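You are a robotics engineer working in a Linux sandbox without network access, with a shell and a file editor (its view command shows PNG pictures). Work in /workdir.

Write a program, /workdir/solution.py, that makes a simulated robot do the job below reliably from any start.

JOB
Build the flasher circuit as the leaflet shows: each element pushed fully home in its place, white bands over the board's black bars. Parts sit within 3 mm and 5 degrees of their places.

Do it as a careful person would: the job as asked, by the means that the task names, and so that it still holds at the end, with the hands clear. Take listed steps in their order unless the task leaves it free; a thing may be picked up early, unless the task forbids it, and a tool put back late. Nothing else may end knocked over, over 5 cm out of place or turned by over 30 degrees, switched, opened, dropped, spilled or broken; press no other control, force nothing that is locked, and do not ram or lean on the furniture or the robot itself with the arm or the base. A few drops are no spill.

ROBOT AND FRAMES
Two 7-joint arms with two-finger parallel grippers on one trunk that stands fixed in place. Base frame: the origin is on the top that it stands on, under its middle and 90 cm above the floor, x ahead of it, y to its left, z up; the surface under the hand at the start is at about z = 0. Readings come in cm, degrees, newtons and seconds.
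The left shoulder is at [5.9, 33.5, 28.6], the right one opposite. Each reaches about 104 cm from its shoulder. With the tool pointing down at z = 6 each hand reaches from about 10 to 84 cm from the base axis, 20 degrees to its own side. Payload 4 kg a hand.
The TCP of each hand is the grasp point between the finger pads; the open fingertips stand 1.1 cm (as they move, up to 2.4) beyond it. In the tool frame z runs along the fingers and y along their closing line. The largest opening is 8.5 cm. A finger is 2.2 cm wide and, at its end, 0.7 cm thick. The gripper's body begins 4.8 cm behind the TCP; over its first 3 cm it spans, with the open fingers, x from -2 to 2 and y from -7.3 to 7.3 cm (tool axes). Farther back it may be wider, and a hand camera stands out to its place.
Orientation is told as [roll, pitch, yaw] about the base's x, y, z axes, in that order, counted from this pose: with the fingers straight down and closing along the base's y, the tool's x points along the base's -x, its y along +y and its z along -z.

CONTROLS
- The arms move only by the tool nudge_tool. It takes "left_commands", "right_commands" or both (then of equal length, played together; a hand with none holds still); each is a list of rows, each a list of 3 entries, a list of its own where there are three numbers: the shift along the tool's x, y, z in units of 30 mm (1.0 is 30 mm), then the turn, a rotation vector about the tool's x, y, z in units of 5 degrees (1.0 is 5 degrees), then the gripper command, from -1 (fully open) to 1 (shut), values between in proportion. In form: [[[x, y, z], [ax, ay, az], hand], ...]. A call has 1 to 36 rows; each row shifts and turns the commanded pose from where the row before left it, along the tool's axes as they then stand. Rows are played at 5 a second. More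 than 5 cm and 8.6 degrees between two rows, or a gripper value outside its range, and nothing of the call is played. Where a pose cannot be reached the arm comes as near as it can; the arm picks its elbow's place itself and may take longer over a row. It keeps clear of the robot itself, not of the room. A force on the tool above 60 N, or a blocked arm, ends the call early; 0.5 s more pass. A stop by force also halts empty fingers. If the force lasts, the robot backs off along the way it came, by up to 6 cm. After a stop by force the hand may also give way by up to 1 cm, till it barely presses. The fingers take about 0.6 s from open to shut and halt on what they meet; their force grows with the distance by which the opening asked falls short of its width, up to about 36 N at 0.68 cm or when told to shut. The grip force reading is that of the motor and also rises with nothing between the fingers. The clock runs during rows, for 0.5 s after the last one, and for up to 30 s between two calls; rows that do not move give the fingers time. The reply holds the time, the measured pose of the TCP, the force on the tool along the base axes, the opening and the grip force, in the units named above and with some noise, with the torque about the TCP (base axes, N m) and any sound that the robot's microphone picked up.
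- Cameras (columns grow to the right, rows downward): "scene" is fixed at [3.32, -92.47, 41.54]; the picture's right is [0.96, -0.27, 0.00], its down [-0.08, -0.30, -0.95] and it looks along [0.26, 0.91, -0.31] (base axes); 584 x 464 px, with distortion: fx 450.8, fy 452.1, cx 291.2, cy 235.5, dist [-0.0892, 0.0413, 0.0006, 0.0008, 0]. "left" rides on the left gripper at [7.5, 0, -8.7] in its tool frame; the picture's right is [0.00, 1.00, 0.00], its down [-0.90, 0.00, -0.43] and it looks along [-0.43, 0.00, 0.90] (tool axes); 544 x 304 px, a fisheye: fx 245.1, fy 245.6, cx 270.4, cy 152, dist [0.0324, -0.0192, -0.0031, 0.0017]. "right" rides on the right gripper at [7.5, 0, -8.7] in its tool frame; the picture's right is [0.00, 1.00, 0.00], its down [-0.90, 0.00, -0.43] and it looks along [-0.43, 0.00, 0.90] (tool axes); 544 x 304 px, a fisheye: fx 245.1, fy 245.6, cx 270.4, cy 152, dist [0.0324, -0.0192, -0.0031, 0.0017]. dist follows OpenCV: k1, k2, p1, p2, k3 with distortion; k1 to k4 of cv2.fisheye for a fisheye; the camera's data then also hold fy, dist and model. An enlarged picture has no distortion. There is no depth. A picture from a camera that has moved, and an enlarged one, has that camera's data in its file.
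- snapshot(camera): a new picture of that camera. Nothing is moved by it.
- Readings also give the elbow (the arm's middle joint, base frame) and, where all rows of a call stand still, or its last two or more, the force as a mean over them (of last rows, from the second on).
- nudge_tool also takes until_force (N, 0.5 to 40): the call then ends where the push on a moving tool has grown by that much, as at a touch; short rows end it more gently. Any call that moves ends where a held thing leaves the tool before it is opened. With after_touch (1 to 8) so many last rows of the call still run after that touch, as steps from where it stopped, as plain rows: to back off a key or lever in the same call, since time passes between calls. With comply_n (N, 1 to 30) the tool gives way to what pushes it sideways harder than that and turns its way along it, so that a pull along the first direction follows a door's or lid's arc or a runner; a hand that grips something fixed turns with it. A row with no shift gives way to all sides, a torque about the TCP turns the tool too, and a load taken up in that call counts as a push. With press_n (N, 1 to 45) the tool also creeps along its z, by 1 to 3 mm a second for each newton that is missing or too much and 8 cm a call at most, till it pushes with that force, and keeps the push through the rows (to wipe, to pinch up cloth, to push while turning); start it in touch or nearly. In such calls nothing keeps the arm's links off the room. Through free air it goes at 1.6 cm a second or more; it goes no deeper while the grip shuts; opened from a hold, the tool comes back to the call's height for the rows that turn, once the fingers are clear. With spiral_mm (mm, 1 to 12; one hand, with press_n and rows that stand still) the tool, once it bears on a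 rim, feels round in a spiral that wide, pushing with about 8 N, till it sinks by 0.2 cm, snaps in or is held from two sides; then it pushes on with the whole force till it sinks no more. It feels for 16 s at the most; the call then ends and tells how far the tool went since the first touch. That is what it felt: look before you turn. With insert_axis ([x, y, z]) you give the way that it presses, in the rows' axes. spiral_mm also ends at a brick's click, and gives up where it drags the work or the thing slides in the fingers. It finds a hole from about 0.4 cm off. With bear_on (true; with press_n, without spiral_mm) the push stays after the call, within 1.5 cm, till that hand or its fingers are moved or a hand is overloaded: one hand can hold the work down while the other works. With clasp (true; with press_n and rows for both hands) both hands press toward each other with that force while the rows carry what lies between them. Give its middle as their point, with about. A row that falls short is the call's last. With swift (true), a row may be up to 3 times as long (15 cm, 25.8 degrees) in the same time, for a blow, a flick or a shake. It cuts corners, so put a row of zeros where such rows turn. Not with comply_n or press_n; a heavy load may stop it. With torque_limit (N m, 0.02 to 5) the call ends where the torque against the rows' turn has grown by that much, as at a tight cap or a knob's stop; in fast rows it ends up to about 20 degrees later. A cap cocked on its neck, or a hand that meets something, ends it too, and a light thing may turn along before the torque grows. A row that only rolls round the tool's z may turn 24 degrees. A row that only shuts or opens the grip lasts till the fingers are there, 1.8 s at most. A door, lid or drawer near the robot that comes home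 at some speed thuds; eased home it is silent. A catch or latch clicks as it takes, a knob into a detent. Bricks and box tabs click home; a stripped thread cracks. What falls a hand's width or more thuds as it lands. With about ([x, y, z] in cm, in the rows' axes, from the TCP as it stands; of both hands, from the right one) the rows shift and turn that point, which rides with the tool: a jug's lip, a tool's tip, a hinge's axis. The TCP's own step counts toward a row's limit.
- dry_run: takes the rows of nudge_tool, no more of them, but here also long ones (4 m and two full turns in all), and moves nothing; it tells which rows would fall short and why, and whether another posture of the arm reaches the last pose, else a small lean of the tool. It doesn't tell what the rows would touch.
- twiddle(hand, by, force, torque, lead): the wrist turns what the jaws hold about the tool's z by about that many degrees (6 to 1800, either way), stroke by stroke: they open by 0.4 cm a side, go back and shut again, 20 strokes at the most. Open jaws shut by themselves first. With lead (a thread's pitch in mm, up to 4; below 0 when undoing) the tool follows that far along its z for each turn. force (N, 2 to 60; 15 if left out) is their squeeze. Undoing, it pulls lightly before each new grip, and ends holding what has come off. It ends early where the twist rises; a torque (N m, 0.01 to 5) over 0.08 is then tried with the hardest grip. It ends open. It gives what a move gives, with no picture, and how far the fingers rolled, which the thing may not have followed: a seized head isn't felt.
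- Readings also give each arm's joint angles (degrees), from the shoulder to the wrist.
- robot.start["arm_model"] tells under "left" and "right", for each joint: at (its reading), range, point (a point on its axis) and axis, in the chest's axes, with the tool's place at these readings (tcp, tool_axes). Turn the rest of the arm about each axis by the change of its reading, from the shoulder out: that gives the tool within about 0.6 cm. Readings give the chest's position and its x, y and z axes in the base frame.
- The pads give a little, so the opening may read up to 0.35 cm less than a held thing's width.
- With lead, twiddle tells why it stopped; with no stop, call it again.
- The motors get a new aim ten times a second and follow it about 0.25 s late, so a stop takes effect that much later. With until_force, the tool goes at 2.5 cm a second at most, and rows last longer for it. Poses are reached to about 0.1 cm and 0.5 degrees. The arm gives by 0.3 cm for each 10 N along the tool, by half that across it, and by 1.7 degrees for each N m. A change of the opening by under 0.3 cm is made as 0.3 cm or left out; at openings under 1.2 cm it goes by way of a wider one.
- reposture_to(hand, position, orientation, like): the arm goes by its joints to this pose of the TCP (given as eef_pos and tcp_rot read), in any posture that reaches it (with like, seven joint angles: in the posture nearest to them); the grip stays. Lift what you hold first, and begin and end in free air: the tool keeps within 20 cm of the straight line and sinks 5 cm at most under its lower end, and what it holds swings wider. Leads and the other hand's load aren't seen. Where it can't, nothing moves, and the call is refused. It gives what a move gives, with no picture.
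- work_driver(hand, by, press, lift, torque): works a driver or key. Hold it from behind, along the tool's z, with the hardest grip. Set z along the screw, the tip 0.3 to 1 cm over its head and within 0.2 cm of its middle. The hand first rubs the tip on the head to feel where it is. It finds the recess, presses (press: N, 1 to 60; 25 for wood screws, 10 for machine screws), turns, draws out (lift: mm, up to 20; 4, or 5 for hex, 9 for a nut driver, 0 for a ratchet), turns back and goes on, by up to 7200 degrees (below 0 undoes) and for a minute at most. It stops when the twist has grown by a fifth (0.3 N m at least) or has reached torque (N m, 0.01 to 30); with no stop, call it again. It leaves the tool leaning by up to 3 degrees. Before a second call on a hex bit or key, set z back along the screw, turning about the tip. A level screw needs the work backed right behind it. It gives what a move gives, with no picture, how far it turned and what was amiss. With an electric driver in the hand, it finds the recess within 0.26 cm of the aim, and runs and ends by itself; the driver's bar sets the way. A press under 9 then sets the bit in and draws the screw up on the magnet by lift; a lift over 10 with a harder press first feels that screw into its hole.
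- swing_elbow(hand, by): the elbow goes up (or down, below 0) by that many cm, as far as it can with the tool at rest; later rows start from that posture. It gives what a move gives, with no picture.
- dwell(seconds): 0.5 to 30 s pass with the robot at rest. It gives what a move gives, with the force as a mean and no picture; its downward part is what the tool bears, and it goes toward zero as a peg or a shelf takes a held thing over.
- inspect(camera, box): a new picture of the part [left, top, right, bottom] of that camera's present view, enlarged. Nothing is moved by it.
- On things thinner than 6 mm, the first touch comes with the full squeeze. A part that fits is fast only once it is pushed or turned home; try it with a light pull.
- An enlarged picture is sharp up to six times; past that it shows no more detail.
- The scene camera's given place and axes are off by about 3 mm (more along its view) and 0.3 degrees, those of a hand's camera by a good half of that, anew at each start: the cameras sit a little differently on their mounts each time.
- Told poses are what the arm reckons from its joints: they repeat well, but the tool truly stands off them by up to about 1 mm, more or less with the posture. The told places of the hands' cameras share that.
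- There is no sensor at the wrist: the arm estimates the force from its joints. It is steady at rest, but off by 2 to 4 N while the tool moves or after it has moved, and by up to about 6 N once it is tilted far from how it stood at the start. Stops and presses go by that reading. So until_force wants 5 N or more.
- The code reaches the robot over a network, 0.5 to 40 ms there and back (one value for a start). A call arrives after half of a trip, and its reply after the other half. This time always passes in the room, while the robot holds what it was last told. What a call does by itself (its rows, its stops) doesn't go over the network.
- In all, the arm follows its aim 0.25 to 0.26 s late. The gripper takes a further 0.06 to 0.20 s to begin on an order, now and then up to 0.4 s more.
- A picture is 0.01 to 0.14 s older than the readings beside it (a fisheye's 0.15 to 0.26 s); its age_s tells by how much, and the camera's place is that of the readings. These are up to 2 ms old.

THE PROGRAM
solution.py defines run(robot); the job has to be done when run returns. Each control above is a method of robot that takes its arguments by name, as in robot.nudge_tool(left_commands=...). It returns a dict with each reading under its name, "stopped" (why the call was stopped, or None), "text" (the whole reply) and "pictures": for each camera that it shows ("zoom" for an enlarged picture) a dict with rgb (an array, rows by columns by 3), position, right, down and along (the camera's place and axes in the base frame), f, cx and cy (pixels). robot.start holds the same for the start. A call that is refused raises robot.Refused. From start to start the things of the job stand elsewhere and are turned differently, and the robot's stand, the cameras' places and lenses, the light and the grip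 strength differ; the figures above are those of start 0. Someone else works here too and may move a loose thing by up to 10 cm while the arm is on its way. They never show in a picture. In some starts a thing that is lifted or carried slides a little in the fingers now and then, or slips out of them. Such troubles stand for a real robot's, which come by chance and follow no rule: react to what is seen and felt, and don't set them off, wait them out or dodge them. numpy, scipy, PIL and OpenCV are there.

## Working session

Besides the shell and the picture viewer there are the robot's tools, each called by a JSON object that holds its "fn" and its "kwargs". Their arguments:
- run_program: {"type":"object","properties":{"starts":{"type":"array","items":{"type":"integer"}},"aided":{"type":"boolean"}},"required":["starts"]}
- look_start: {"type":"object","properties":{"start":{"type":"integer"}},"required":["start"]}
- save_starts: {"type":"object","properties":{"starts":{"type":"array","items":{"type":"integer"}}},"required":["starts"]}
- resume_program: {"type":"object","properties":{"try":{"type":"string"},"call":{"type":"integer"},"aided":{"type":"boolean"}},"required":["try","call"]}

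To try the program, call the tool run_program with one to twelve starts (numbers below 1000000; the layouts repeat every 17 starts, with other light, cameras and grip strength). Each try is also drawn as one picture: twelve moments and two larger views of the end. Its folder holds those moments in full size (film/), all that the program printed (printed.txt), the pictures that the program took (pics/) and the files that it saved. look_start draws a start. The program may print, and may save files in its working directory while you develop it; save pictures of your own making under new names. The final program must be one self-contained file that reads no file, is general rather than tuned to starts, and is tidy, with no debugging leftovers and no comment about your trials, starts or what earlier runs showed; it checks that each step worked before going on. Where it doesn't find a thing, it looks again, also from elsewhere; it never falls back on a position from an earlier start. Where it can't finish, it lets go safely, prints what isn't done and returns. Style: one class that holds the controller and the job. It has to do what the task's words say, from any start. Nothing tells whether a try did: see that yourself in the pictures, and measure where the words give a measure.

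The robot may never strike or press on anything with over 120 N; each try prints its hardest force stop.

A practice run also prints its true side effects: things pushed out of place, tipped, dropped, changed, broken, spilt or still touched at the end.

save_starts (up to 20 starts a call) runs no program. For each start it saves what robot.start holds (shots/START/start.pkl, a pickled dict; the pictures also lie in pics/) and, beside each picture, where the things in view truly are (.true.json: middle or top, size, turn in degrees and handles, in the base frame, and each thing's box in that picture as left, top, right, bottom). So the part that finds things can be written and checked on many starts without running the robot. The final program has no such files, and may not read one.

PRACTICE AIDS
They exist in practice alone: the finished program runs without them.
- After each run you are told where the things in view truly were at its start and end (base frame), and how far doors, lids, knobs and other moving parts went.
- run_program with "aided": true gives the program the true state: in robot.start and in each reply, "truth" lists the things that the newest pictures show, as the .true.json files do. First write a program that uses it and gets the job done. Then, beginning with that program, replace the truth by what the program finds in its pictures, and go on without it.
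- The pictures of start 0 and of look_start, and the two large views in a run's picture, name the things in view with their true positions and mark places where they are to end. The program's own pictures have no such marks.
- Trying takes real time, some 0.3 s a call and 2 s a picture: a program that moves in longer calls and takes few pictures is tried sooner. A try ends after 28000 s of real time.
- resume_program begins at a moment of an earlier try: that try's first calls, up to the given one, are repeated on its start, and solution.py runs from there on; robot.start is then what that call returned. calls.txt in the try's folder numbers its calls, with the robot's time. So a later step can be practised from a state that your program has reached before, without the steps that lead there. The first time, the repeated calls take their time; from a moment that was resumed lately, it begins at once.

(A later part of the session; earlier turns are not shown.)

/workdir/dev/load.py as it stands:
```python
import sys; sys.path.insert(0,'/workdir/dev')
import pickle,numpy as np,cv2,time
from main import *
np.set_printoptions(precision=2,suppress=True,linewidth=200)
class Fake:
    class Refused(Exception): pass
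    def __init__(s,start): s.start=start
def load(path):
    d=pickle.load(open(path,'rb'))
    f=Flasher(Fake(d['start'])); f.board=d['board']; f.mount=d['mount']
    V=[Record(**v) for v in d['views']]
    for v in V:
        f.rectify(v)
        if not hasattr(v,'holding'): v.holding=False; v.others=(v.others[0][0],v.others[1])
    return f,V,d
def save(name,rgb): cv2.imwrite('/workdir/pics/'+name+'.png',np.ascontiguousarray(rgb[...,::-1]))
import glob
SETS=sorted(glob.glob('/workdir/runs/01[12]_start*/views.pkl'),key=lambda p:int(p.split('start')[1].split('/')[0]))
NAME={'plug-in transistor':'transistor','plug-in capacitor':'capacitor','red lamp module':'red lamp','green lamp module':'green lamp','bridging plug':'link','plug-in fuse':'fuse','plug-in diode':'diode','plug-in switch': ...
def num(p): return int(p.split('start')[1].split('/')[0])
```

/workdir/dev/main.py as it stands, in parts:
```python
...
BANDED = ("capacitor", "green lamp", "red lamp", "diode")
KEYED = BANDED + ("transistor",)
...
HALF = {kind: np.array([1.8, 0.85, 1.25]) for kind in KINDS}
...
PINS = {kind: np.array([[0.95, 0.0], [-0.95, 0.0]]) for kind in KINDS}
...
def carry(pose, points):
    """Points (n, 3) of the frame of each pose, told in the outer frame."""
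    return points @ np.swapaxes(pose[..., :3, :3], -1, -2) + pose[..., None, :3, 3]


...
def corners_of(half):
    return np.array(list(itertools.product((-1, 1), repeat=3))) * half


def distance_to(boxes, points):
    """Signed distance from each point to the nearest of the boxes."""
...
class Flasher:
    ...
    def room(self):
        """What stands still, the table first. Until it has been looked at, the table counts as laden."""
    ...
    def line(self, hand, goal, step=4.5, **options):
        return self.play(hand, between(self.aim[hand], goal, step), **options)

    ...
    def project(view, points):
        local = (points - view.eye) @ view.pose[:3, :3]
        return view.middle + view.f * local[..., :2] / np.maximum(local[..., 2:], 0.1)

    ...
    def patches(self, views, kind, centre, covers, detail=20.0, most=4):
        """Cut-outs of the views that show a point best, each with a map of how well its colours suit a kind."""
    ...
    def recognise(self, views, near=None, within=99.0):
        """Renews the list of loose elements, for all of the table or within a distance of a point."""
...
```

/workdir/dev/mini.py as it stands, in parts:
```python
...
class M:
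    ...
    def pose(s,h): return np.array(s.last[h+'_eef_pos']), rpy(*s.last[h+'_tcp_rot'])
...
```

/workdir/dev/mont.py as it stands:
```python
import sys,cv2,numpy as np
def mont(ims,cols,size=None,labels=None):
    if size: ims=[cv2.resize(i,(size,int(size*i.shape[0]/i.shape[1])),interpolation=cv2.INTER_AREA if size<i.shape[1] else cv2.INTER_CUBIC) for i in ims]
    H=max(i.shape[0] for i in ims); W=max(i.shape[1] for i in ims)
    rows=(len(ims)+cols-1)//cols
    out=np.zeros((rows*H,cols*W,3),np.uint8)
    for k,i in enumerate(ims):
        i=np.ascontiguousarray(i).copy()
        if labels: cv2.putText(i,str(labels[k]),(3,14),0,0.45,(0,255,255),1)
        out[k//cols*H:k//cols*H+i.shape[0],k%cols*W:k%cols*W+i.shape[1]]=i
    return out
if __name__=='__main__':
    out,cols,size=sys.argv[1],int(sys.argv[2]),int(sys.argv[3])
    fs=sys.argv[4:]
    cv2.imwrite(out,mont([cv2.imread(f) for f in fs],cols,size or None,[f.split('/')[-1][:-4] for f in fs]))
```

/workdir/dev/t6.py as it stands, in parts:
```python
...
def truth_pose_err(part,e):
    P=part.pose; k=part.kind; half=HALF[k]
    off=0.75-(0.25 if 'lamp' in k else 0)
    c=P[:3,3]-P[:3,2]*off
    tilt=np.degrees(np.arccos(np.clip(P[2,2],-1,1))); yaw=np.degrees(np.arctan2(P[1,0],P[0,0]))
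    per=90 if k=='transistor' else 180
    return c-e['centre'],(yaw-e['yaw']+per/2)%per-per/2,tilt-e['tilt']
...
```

```bash
cd /workdir/dev; cat > viz.py <<'EOF'
from load import *
from mont import mont
EDG=[(a,b) for a in range(8) for b in range(a) if bin(a^b).count('1')==1]
def wire(f,v,im,kind,pose,col=(0,255,0)):
    c=f.project(v,carry(pose,corners_of(HALF[kind])))
    for a,b in EDG: cv2.line(im,tuple(np.int32(c[a]*16)),tuple(np.int32(c[b]*16)),col,1,cv2.LINE_AA,4)
    if kind in PINS:
        for x,y in PINS[kind]:
            c=f.project(v,carry(pose,np.array([[x,y,-HALF[kind][2]],[x,y,-HALF[kind][2]-1.5]])))
            cv2.line(im,tuple(np.int32(c[0]*16)),tuple(np.int32(c[1]*16)),(255,0,255),1,cv2.LINE_AA,4)
        if kind in BANDED: cv2.circle(im,tuple(np.int32(f.project(v,carry(pose,np.array([[1.55,0,1.25]])))[0])),3,(255,0,0),-1)
def show(f,views,kind,pose,size=220,n=4,covers=None):
    pt=pose[:3,3]
    if covers is None: covers=[b for b in f.room()[1:] if distance_to([b],pt)>0.3]
    out=[]
    for p in f.patches(views,kind,pt,covers,detail=30,most=n):
        a,b,l=np.moveaxis(p.tones,-1,0); g=l-(a+b)/3
        rgb=np.clip(230*np.exp(np.stack([g+a,g,g+b],-1)*0.8),0,255)*(0.5+0.5*p.free[...,None])
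        k=size/max(rgb.shape[:2]); q=Record(**vars(p)); q.f=p.f*k; q.middle=(p.middle+0.5)*k-0.5
        for src in (rgb,np.dstack([p.image[...,3]*255]*3)):
            im=cv2.resize(np.uint8(src),None,fx=k,fy=k); wire(f,q,im,kind,pose); out.append(im)
    return out
def scene(p):
    f,V,d=load(p); s=pickle.load(open(p.replace('views','scene'),'rb')); f.__dict__.update(s); return f,V,d
EOF
cat > t7.py <<'EOF'
from viz import *
from t6 import truth_pose_err
def one(p):
    cv2.setNumThreads(1)
    f,V,d=scene(p); out=[]; E=[]; t=time.process_time(); ims=[]; parts=list(f.parts)
    for i,e in enumerate(d['truth']):
        W=[v for v in V if getattr(v,'of',-1)==i]; c=np.array(e['centre'])
        if not W or (num(p),i) in((20,2),(27,2),(30,15)): continue
        f.parts=list(parts); f.recognise(W,c,2.5)
        g=[q for q in f.parts if np.linalg.norm((q.pose[:3,3]-c)[:2])<2]
        if len(g)!=1 or g[0].kind!=NAME[e['name']]: out.append(f"  {i} {e['name']} got {[(q.kind,round(q.merit,2)) for q in g]} views {len(W)}"); continue
        q=g[0]; dp,dy,dt=truth_pose_err(q,e); E.append((np.linalg.norm(dp),abs(dy),q.merit))
        bad=np.linalg.norm(dp)>0.3 or abs(dy)>4 or abs(dt)>6
        if e['tilt']==0 and q.kind in KEYED:
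            ax=-q.pose[:3,1] if q.kind=='transistor' else q.pose[:3,0]
            if ax@[np.cos(np.radians(e['yaw'])),np.sin(np.radians(e['yaw'])),0]<0.9: bad=True
        if bad or not q.top_known or q.merit<0.65 or (e['tilt']==0 and not q.turn_known):
            out.append(f"  {i} {q.kind} tilt {e['tilt']} dp {dp} dyaw {dy:.0f} dtilt {dt:.0f} m {q.merit:.2f} lvl {q.level:d} top {q.top_known:d} turn {q.turn_known:d} s{q.stereo:d} {'BAD' if bad else ''}")
        if bad: ims+=(show(f,W,q.kind,q.pose,200)+[np.zeros((9,9,3),np.uint8)]*4)[:4]
    return '\n'.join([f"{num(p)} cpu {time.process_time()-t:.1f} med {np.median(E,0)}"]+out),ims
if __name__=='__main__':
    from multiprocessing import Pool
    S=[p for p in SETS if len(sys.argv)<2 or str(num(p)) in sys.argv[1:]]; I=[]
    for r,ims in Pool(2).map(one,S): print(r); I+=ims
    if I: save('a',mont(I[:48],8))
EOF
export OMP_NUM_THREADS=1 OPENBLAS_NUM_THREADS=1; python3 t7.py | cut -c1-150
```

```text
17 cpu 2.7 med [0.14 0.38 0.93]
  0 transistor tilt 0 dp [ 1.26 -0.66 -0.2 ] dyaw 15 dtilt 90 m 0.58 lvl 1 top 0 turn 0 s1 BAD
  10 link tilt 0 dp [-0.13 -0.02  0.  ] dyaw -0 dtilt 0 m 0.86 lvl 1 top 0 turn 1 s1 
  12 link tilt 90 dp [-0.03  0.25  0.04] dyaw -1 dtilt 15 m 0.87 lvl 0 top 1 turn 1 s1 BAD
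20 cpu 2.8 med [0.19 0.48 0.91]
  4 yellow resistor tilt 90 dp [ 0.03  0.3  -0.05] dyaw -1 dtilt -0 m 0.93 lvl 1 top 1 turn 1 s1 BAD
  8 red lamp tilt 90 dp [0.   0.26 0.19] dyaw -2 dtilt 12 m 0.96 lvl 0 top 1 turn 0 s1 BAD
  10 link tilt 90 dp [-0.13 -0.12 -0.13] dyaw -0 dtilt -14 m 0.86 lvl 0 top 1 turn 1 s1 BAD
  12 link tilt 90 dp [0.13 0.09 0.49] dyaw -0 dtilt 15 m 0.78 lvl 0 top 1 turn 1 s1 BAD
  13 fuse tilt 0 dp [-0.05  0.22  0.  ] dyaw -0 dtilt 0 m 0.88 lvl 1 top 0 turn 1 s1 
  15 switch tilt 0 dp [-0.02  0.1   0.  ] dyaw 1 dtilt 0 m 0.69 lvl 1 top 0 turn 1 s1 
21 cpu 3.3 med [0.12 0.58 0.88]
24 cpu 2.9 med [0.15 0.5  0.89]
25 cpu 2.7 med [0.19 0.46 0.93]
  1 transistor tilt 66 dp [0.24 0.09 0.06] dyaw 23 dtilt 6 m 0.79 lvl 0 top 1 turn 0 s1 BAD
  10 link tilt 90 dp [-0.18  0.37 -0.08] dyaw -1 dtilt -19 m 0.92 lvl 0 top 1 turn 1 s1 BAD
  12 link tilt 90 dp [-0.26  0.07 -0.07] dyaw -0 dtilt -14 m 0.85 lvl 0 top 1 turn 1 s1 BAD
26 cpu 2.1 med [0.12 0.73 0.9 ]
  10 link tilt 90 dp [-0.07 -0.05 -0.27] dyaw -1 dtilt -15 m 0.84 lvl 0 top 1 turn 1 s1 BAD
27 cpu 2.4 med [0.16 0.49 0.91]
  0 transistor tilt 0 dp [-0.48 -0.39 -0.2 ] dyaw 2 dtilt 90 m 0.73 lvl 1 top 0 turn 0 s1 BAD
  5 yellow resistor tilt 0 dp [ 0.02 -0.14  0.  ] dyaw 0 dtilt 0 m 1.04 lvl 1 top 0 turn 1 s1 
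  10 link tilt 0 dp [ 0.1  -0.08 -0.  ] dyaw 0 dtilt 0 m 0.86 lvl 1 top 0 turn 1 s1 
28 cpu 2.5 med [0.11 0.4  0.91]
  0 transistor tilt 0 dp [-0.03 -0.27  0.14] dyaw 12 dtilt 108 m 0.70 lvl 0 top 0 turn 0 s1 BAD
29 cpu 2.1 med [0.15 0.48 0.91]
  11 link tilt 0 dp [-0.14 -0.08  0.  ] dyaw -1 dtilt 0 m 0.89 lvl 1 top 0 turn 1 s1 
30 cpu 1.8 med [0.15 0.34 0.9 ]
  1 transistor tilt 90 dp [-0.11 -0.08  0.  ] dyaw 31 dtilt 0 m 0.90 lvl 1 top 1 turn 0 s1 BAD
31 cpu 2.4 med [0.17 0.29 0.92]
  11 link tilt 40 dp [0.01 1.28 0.7 ] dyaw -1 dtilt 70 m 0.83 lvl 0 top 0 turn 1 s1 BAD
32 cpu 2.1 med [0.13 0.23 0.89]
  1 transistor tilt 90 dp [-0.03  0.11 -0.01] dyaw -7 dtilt 1 m 0.81 lvl 0 top 1 turn 0 s1 BAD
  6 blue resistor tilt 90 dp [-0.03 -0.31 -0.05] dyaw -0 dtilt 0 m 0.99 lvl 1 top 1 turn 1 s1 BAD
  15 switch tilt 90 dp [ 0.05 -0.33 -0.05] dyaw -0 dtilt 0 m 0.80 lvl 1 top 1 turn 1 s1 BAD
```

View /workdir/pics/a.png

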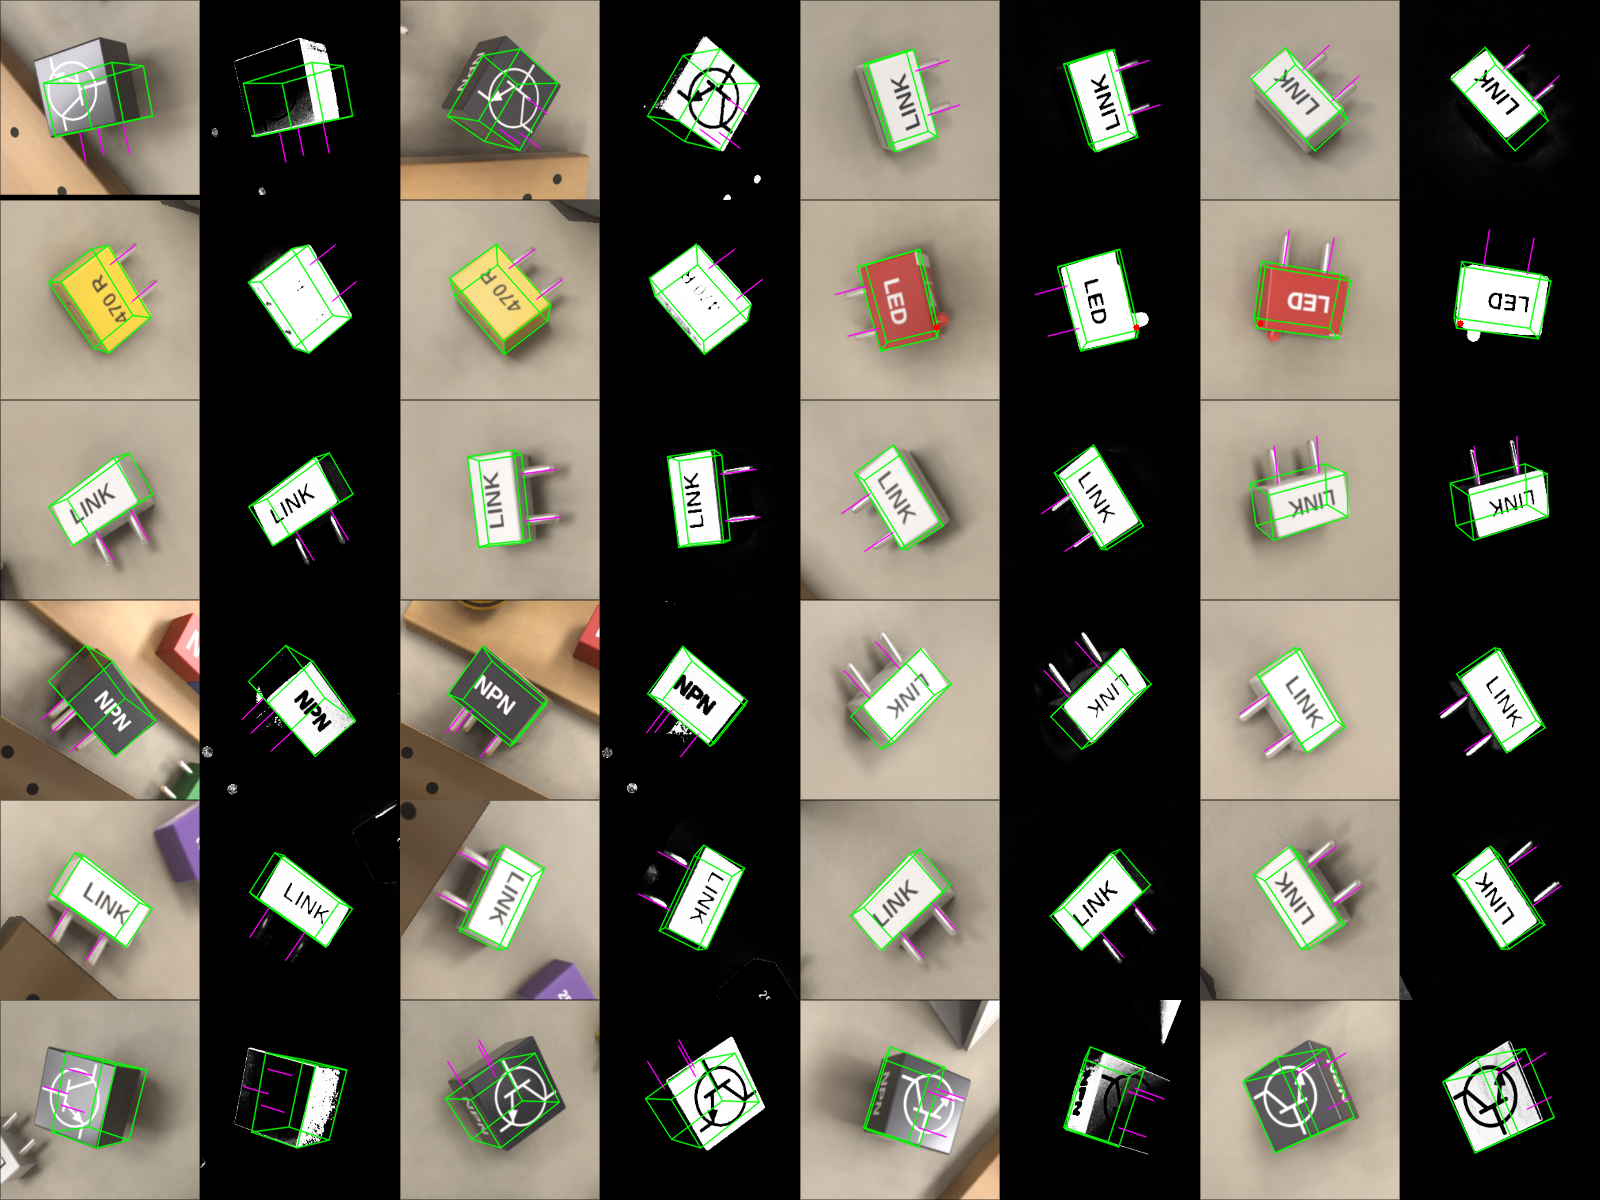

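```bash
cd /workdir; ls dev; wc -l dev/p*.py; cat dev/p0_head.py
```

```text
__pycache__
boardmeas.py
build.sh
dbg.py
exp1.py
exp2.py
exp3.py
ikpred.py
kin.py
load.py
main.py
meas.py
mini.py
mont.py
mosaic.py
p0_head.py
p1_arm.py
p2_board.py
p3_colour.py
p4_fit.py
p5_scene.py
t1.py
t2.py
t3.py
t4.py
t5.py
t6.py
t7.py
viz.py
  177 dev/p0_head.py
  326 dev/p1_arm.py
  205 dev/p2_board.py
   79 dev/p3_colour.py
  197 dev/p4_fit.py
  104 dev/p5_scene.py
 1088 total
"""Builds the flasher circuit on its plug-in board.

Lengths are in cm and angles in radians unless a name says otherwise. A pose is a 4 x 4 matrix in the base
frame. An element's own frame sits in the middle of its body: x along it, y across it, z from its pins to its
top. The board's frame sits in the middle of its top: x away from the reader, y to the reader's left.
"""
import itertools
import warnings
from types import SimpleNamespace as Record

import cv2
import numpy as np
from scipy import ndimage
from scipy.optimize import least_squares
from scipy.spatial.transform import Rotation

HANDS = ("left", "right")
OTHER = {"left": "right", "right": "left"}
DOWN = np.diag([-1.0, 1.0, -1.0])
UP = np.array([0.0, 0.0, 1.0])
CAMERA_AT = np.array([7.5, 0.0, -8.7])
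CAMERA_LEAN = np.radians(25.5)

# The kit. Places are listed in the leaflet's order: kind, x, y and the turn of the element in degrees.
PLACES = [
    ("transistor", -5.0, 8.0, 0), ("transistor", -5.0, -12.2, 0),
    ("capacitor", -0.8, 2.9, 90), ("capacitor", -0.8, -9.1, 90),
    ("yellow resistor", 2.0, 7.05, 0), ("yellow resistor", 2.0, -13.15, 0),
    ("blue resistor", 6.4, -0.9, 0), ("blue resistor", 6.4, -5.3, 0),
    ("green lamp", 6.4, -13.15, 0), ("red lamp", 6.4, 7.05, 0),
    ("link", -4.2, -0.9, 0), ("link", -4.2, -5.3, 0), ("link", -8.8, 10.8, 90),
    ("switch", 6.4, 13.2, 0), ("diode", 2.0, 13.2, 0), ("fuse", -2.4, 13.2, 0),
]
KINDS = list(dict.fromkeys(place[0] for place in PLACES))
BANDED = ("capacitor", "green lamp", "red lamp", "diode")
KEYED = BANDED + ("transistor",)
SLABS = ("rack", "tray")
JUNCTIONS = [(9.18, 7.05), (9.18, -0.9), (9.18, -5.3), (-0.8, 7.05), (-0.8, -0.9), (-0.8, -5.3),
             (-0.8, -13.15), (-8.8, 7.05)]
BOARD = np.array([21.0, 31.0, 2.4])
HALF = {kind: np.array([1.8, 0.85, 1.25]) for kind in KINDS}
HALF.update({"transistor": np.array([1.8, 1.8, 1.25]), "link": np.array([1.8, 0.85, 0.95])})
PINS = {kind: np.array([[0.95, 0.0], [-0.95, 0.0]]) for kind in KINDS}
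PINS["transistor"] = np.array([[0.95, -0.95], [-0.95, -0.95], [0.0, 0.95]])
PIN_LENGTH, PIN_RADIUS, SOCKET_RADIUS, BEVEL = 1.5, 0.2, 0.25, 0.1
BAND = 0.55
SYMBOL = [((0, 0.42), (0, 1.65)), ((-0.65, 0.42), (0.65, 0.42)), ((0.3, 0.42), (0.95, -0.7)),
          ((-0.3, 0.42), (-0.95, -0.7)), ((0.95, -0.7), (1.55, -0.7)), ((-0.95, -0.7), (-1.55, -0.7))]
HALF.update({"rack": np.array([12.5, 4.8, 1.0]), "tray": np.array([14.0, 6.6, 0.35])})
LEAFLET, LEAFLET_LEAN = (19.5, 42.0, 32.0), np.radians(30)

# Colours beside the board's white, as logarithms: red over green, blue over green, brightness.
COLOURS = {
    "table": (0.09, -0.14, -0.41), "wood": (0.28, -0.44, -0.55), "link": (0.01, -0.02, 0.0),
    "switch": (-0.01, 0.04, -0.5), "transistor": (0.02, 0.02, -1.5), "capacitor": (-1.0, 0.0, -0.8),
    "yellow resistor": (0.2, -1.25, -0.55), "blue resistor": (-0.5, 0.58, -0.78), "fuse": (0.35, 0.64, -0.72),
    "green lamp": (-0.75, -0.62, -0.95), "red lamp": (1.15, -0.05, -0.98), "diode": (0.67, -0.9, -0.78),
}
NAMES = list(COLOURS)
#GLOBALS

def pose_of(rotation=None, position=None):
    """A pose, or a stack of poses, from rotation matrices and positions."""
    rotation = np.eye(3) if rotation is None else np.asarray(rotation, float)
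    position = np.zeros(3) if position is None else np.asarray(position, float)
    pose = np.zeros(np.broadcast_shapes(rotation.shape[:-2], position.shape[:-1]) + (4, 4))
    pose[..., :3, :3], pose[..., :3, 3], pose[..., 3, 3] = rotation, position, 1.0
    return pose


def shift(x=0.0, y=0.0, z=0.0):
    return pose_of(position=np.stack(np.broadcast_arrays(x, y, z), -1))


def turn(x=0.0, y=0.0, z=0.0):
    vector = np.stack(np.broadcast_arrays(x, y, z), -1).astype(float)
    return pose_of(Rotation.from_rotvec(vector.reshape(-1, 3)).as_matrix().reshape(vector.shape + (3,)))


def twist(vector):
    """The pose made of a shift and a rotation vector, six numbers along the last axis."""
    parts = np.moveaxis(np.asarray(vector, float), -1, 0)
    return shift(*parts[:3]) @ turn(*parts[3:6])


def inverse(pose):
    back = np.swapaxes(pose[..., :3, :3], -1, -2)
    return pose_of(back, -(back @ pose[..., :3, 3:])[..., 0])


def carry(pose, points):
    """Points (n, 3) of the frame of each pose, told in the outer frame."""
    return points @ np.swapaxes(pose[..., :3, :3], -1, -2) + pose[..., None, :3, 3]


def angle_of(pose):
    return np.arccos(np.clip((np.trace(pose[..., :3, :3], axis1=-2, axis2=-1) - 1) / 2, -1, 1))


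def length(vectors):
    return np.sqrt(np.einsum("...i,...i->...", vectors, vectors))


def unit(vectors):
    return vectors / np.maximum(length(vectors), 1e-9)[..., None]


def between(start, goal, step=4.5, swing=np.radians(8)):
    """Evenly spaced poses on the straight way from start (left out) to goal."""
    move = goal[:3, 3] - start[:3, 3]
    spin = Rotation.from_matrix(start[:3, :3].T @ goal[:3, :3]).as_rotvec()
    count = max(1, int(np.ceil(max(length(move) / step, length(spin) / swing))))
    share = np.arange(1, count + 1)[:, None] / count
    return pose_of(start[:3, :3] @ turn(*(share * spin).T)[:, :3, :3], start[:3, 3] + share * move)


def block(frame, low, high):
    """A box as (pose of its middle, half sizes), from two of its corners in a frame."""
    low, high = np.asarray(low, float), np.asarray(high, float)
    return frame @ shift(*(low + high) / 2), np.abs(high - low) / 2


def corners_of(half):
    return np.array(list(itertools.product((-1, 1), repeat=3))) * half


def distance_to(boxes, points):
    """Signed distance from each point to the nearest of the boxes."""
    nearest = np.full(points.shape[:-1], 99.0)
    for pose, half in boxes:
        over = np.abs((points - pose[:3, 3]) @ pose[:3, :3]) - half
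        worst = np.maximum(np.maximum(over[..., 0], over[..., 1]), over[..., 2])
        nearest = np.minimum(nearest, length(np.maximum(over, 0)) + np.minimum(worst, 0))
    return nearest


def hidden_by(boxes, eye, points):
    """Whether a box stands between the eye and each point."""
    hidden = np.zeros(points.shape[:-1], bool)
    for pose, half in boxes:
        start = (eye - pose[:3, 3]) @ pose[:3, :3]
        way = (points - eye) @ pose[:3, :3] + 1e-9
        middle, spread = -start / way, np.abs(half / way)
        enter, leave = (middle - spread).max(-1), (middle + spread).min(-1)
        hidden |= (enter < leave) & (enter < 1) & (leave > 0)
    return hidden


def sample(image, pixels):
    """Bilinear values of an image at pixel places of any shape."""
    flat = pixels.reshape(-1, 2).astype(np.float32)
    padded = np.concatenate([flat, np.zeros((-len(flat) % 512 or 512, 2), np.float32)]).reshape(-1, 512, 2)
    values = cv2.remap(image, padded, None, cv2.INTER_LINEAR, borderMode=cv2.BORDER_REPLICATE)
    return values.reshape((-1,) + image.shape[2:])[:len(flat)].reshape(pixels.shape[:-1] + image.shape[2:])


class Flasher:
    """The controller of both arms and the job that they do."""

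    def __init__(self, robot):
        self.robot = robot
        self.state = robot.start
        self.random = np.random.default_rng(0)
        self.arm = {hand: self.read_arm(hand) for hand in HANDS}
        self.aim = {hand: self.tool(hand) for hand in HANDS}
        self.grip = {hand: -1.0 for hand in HANDS}
        self.held = {hand: None for hand in HANDS}
        self.mount = {hand: np.zeros(7) for hand in HANDS}
        self.white = {hand: np.zeros(3, np.float32) for hand in HANDS}
        self.colours = dict(COLOURS)
        self.board = None
        self.fixtures = None
        self.slabs = []
        self.parts = []
        self.places = [Record(kind=kind, frame=shift(x, y) @ turn(z=np.radians(spin)), part=None)
                       for kind, x, y, spin in PLACES]
        self.wall = max(46.0, (self.spheres("left", self.joints("left"))[0][0, :, 1] + 7.0).max())
```

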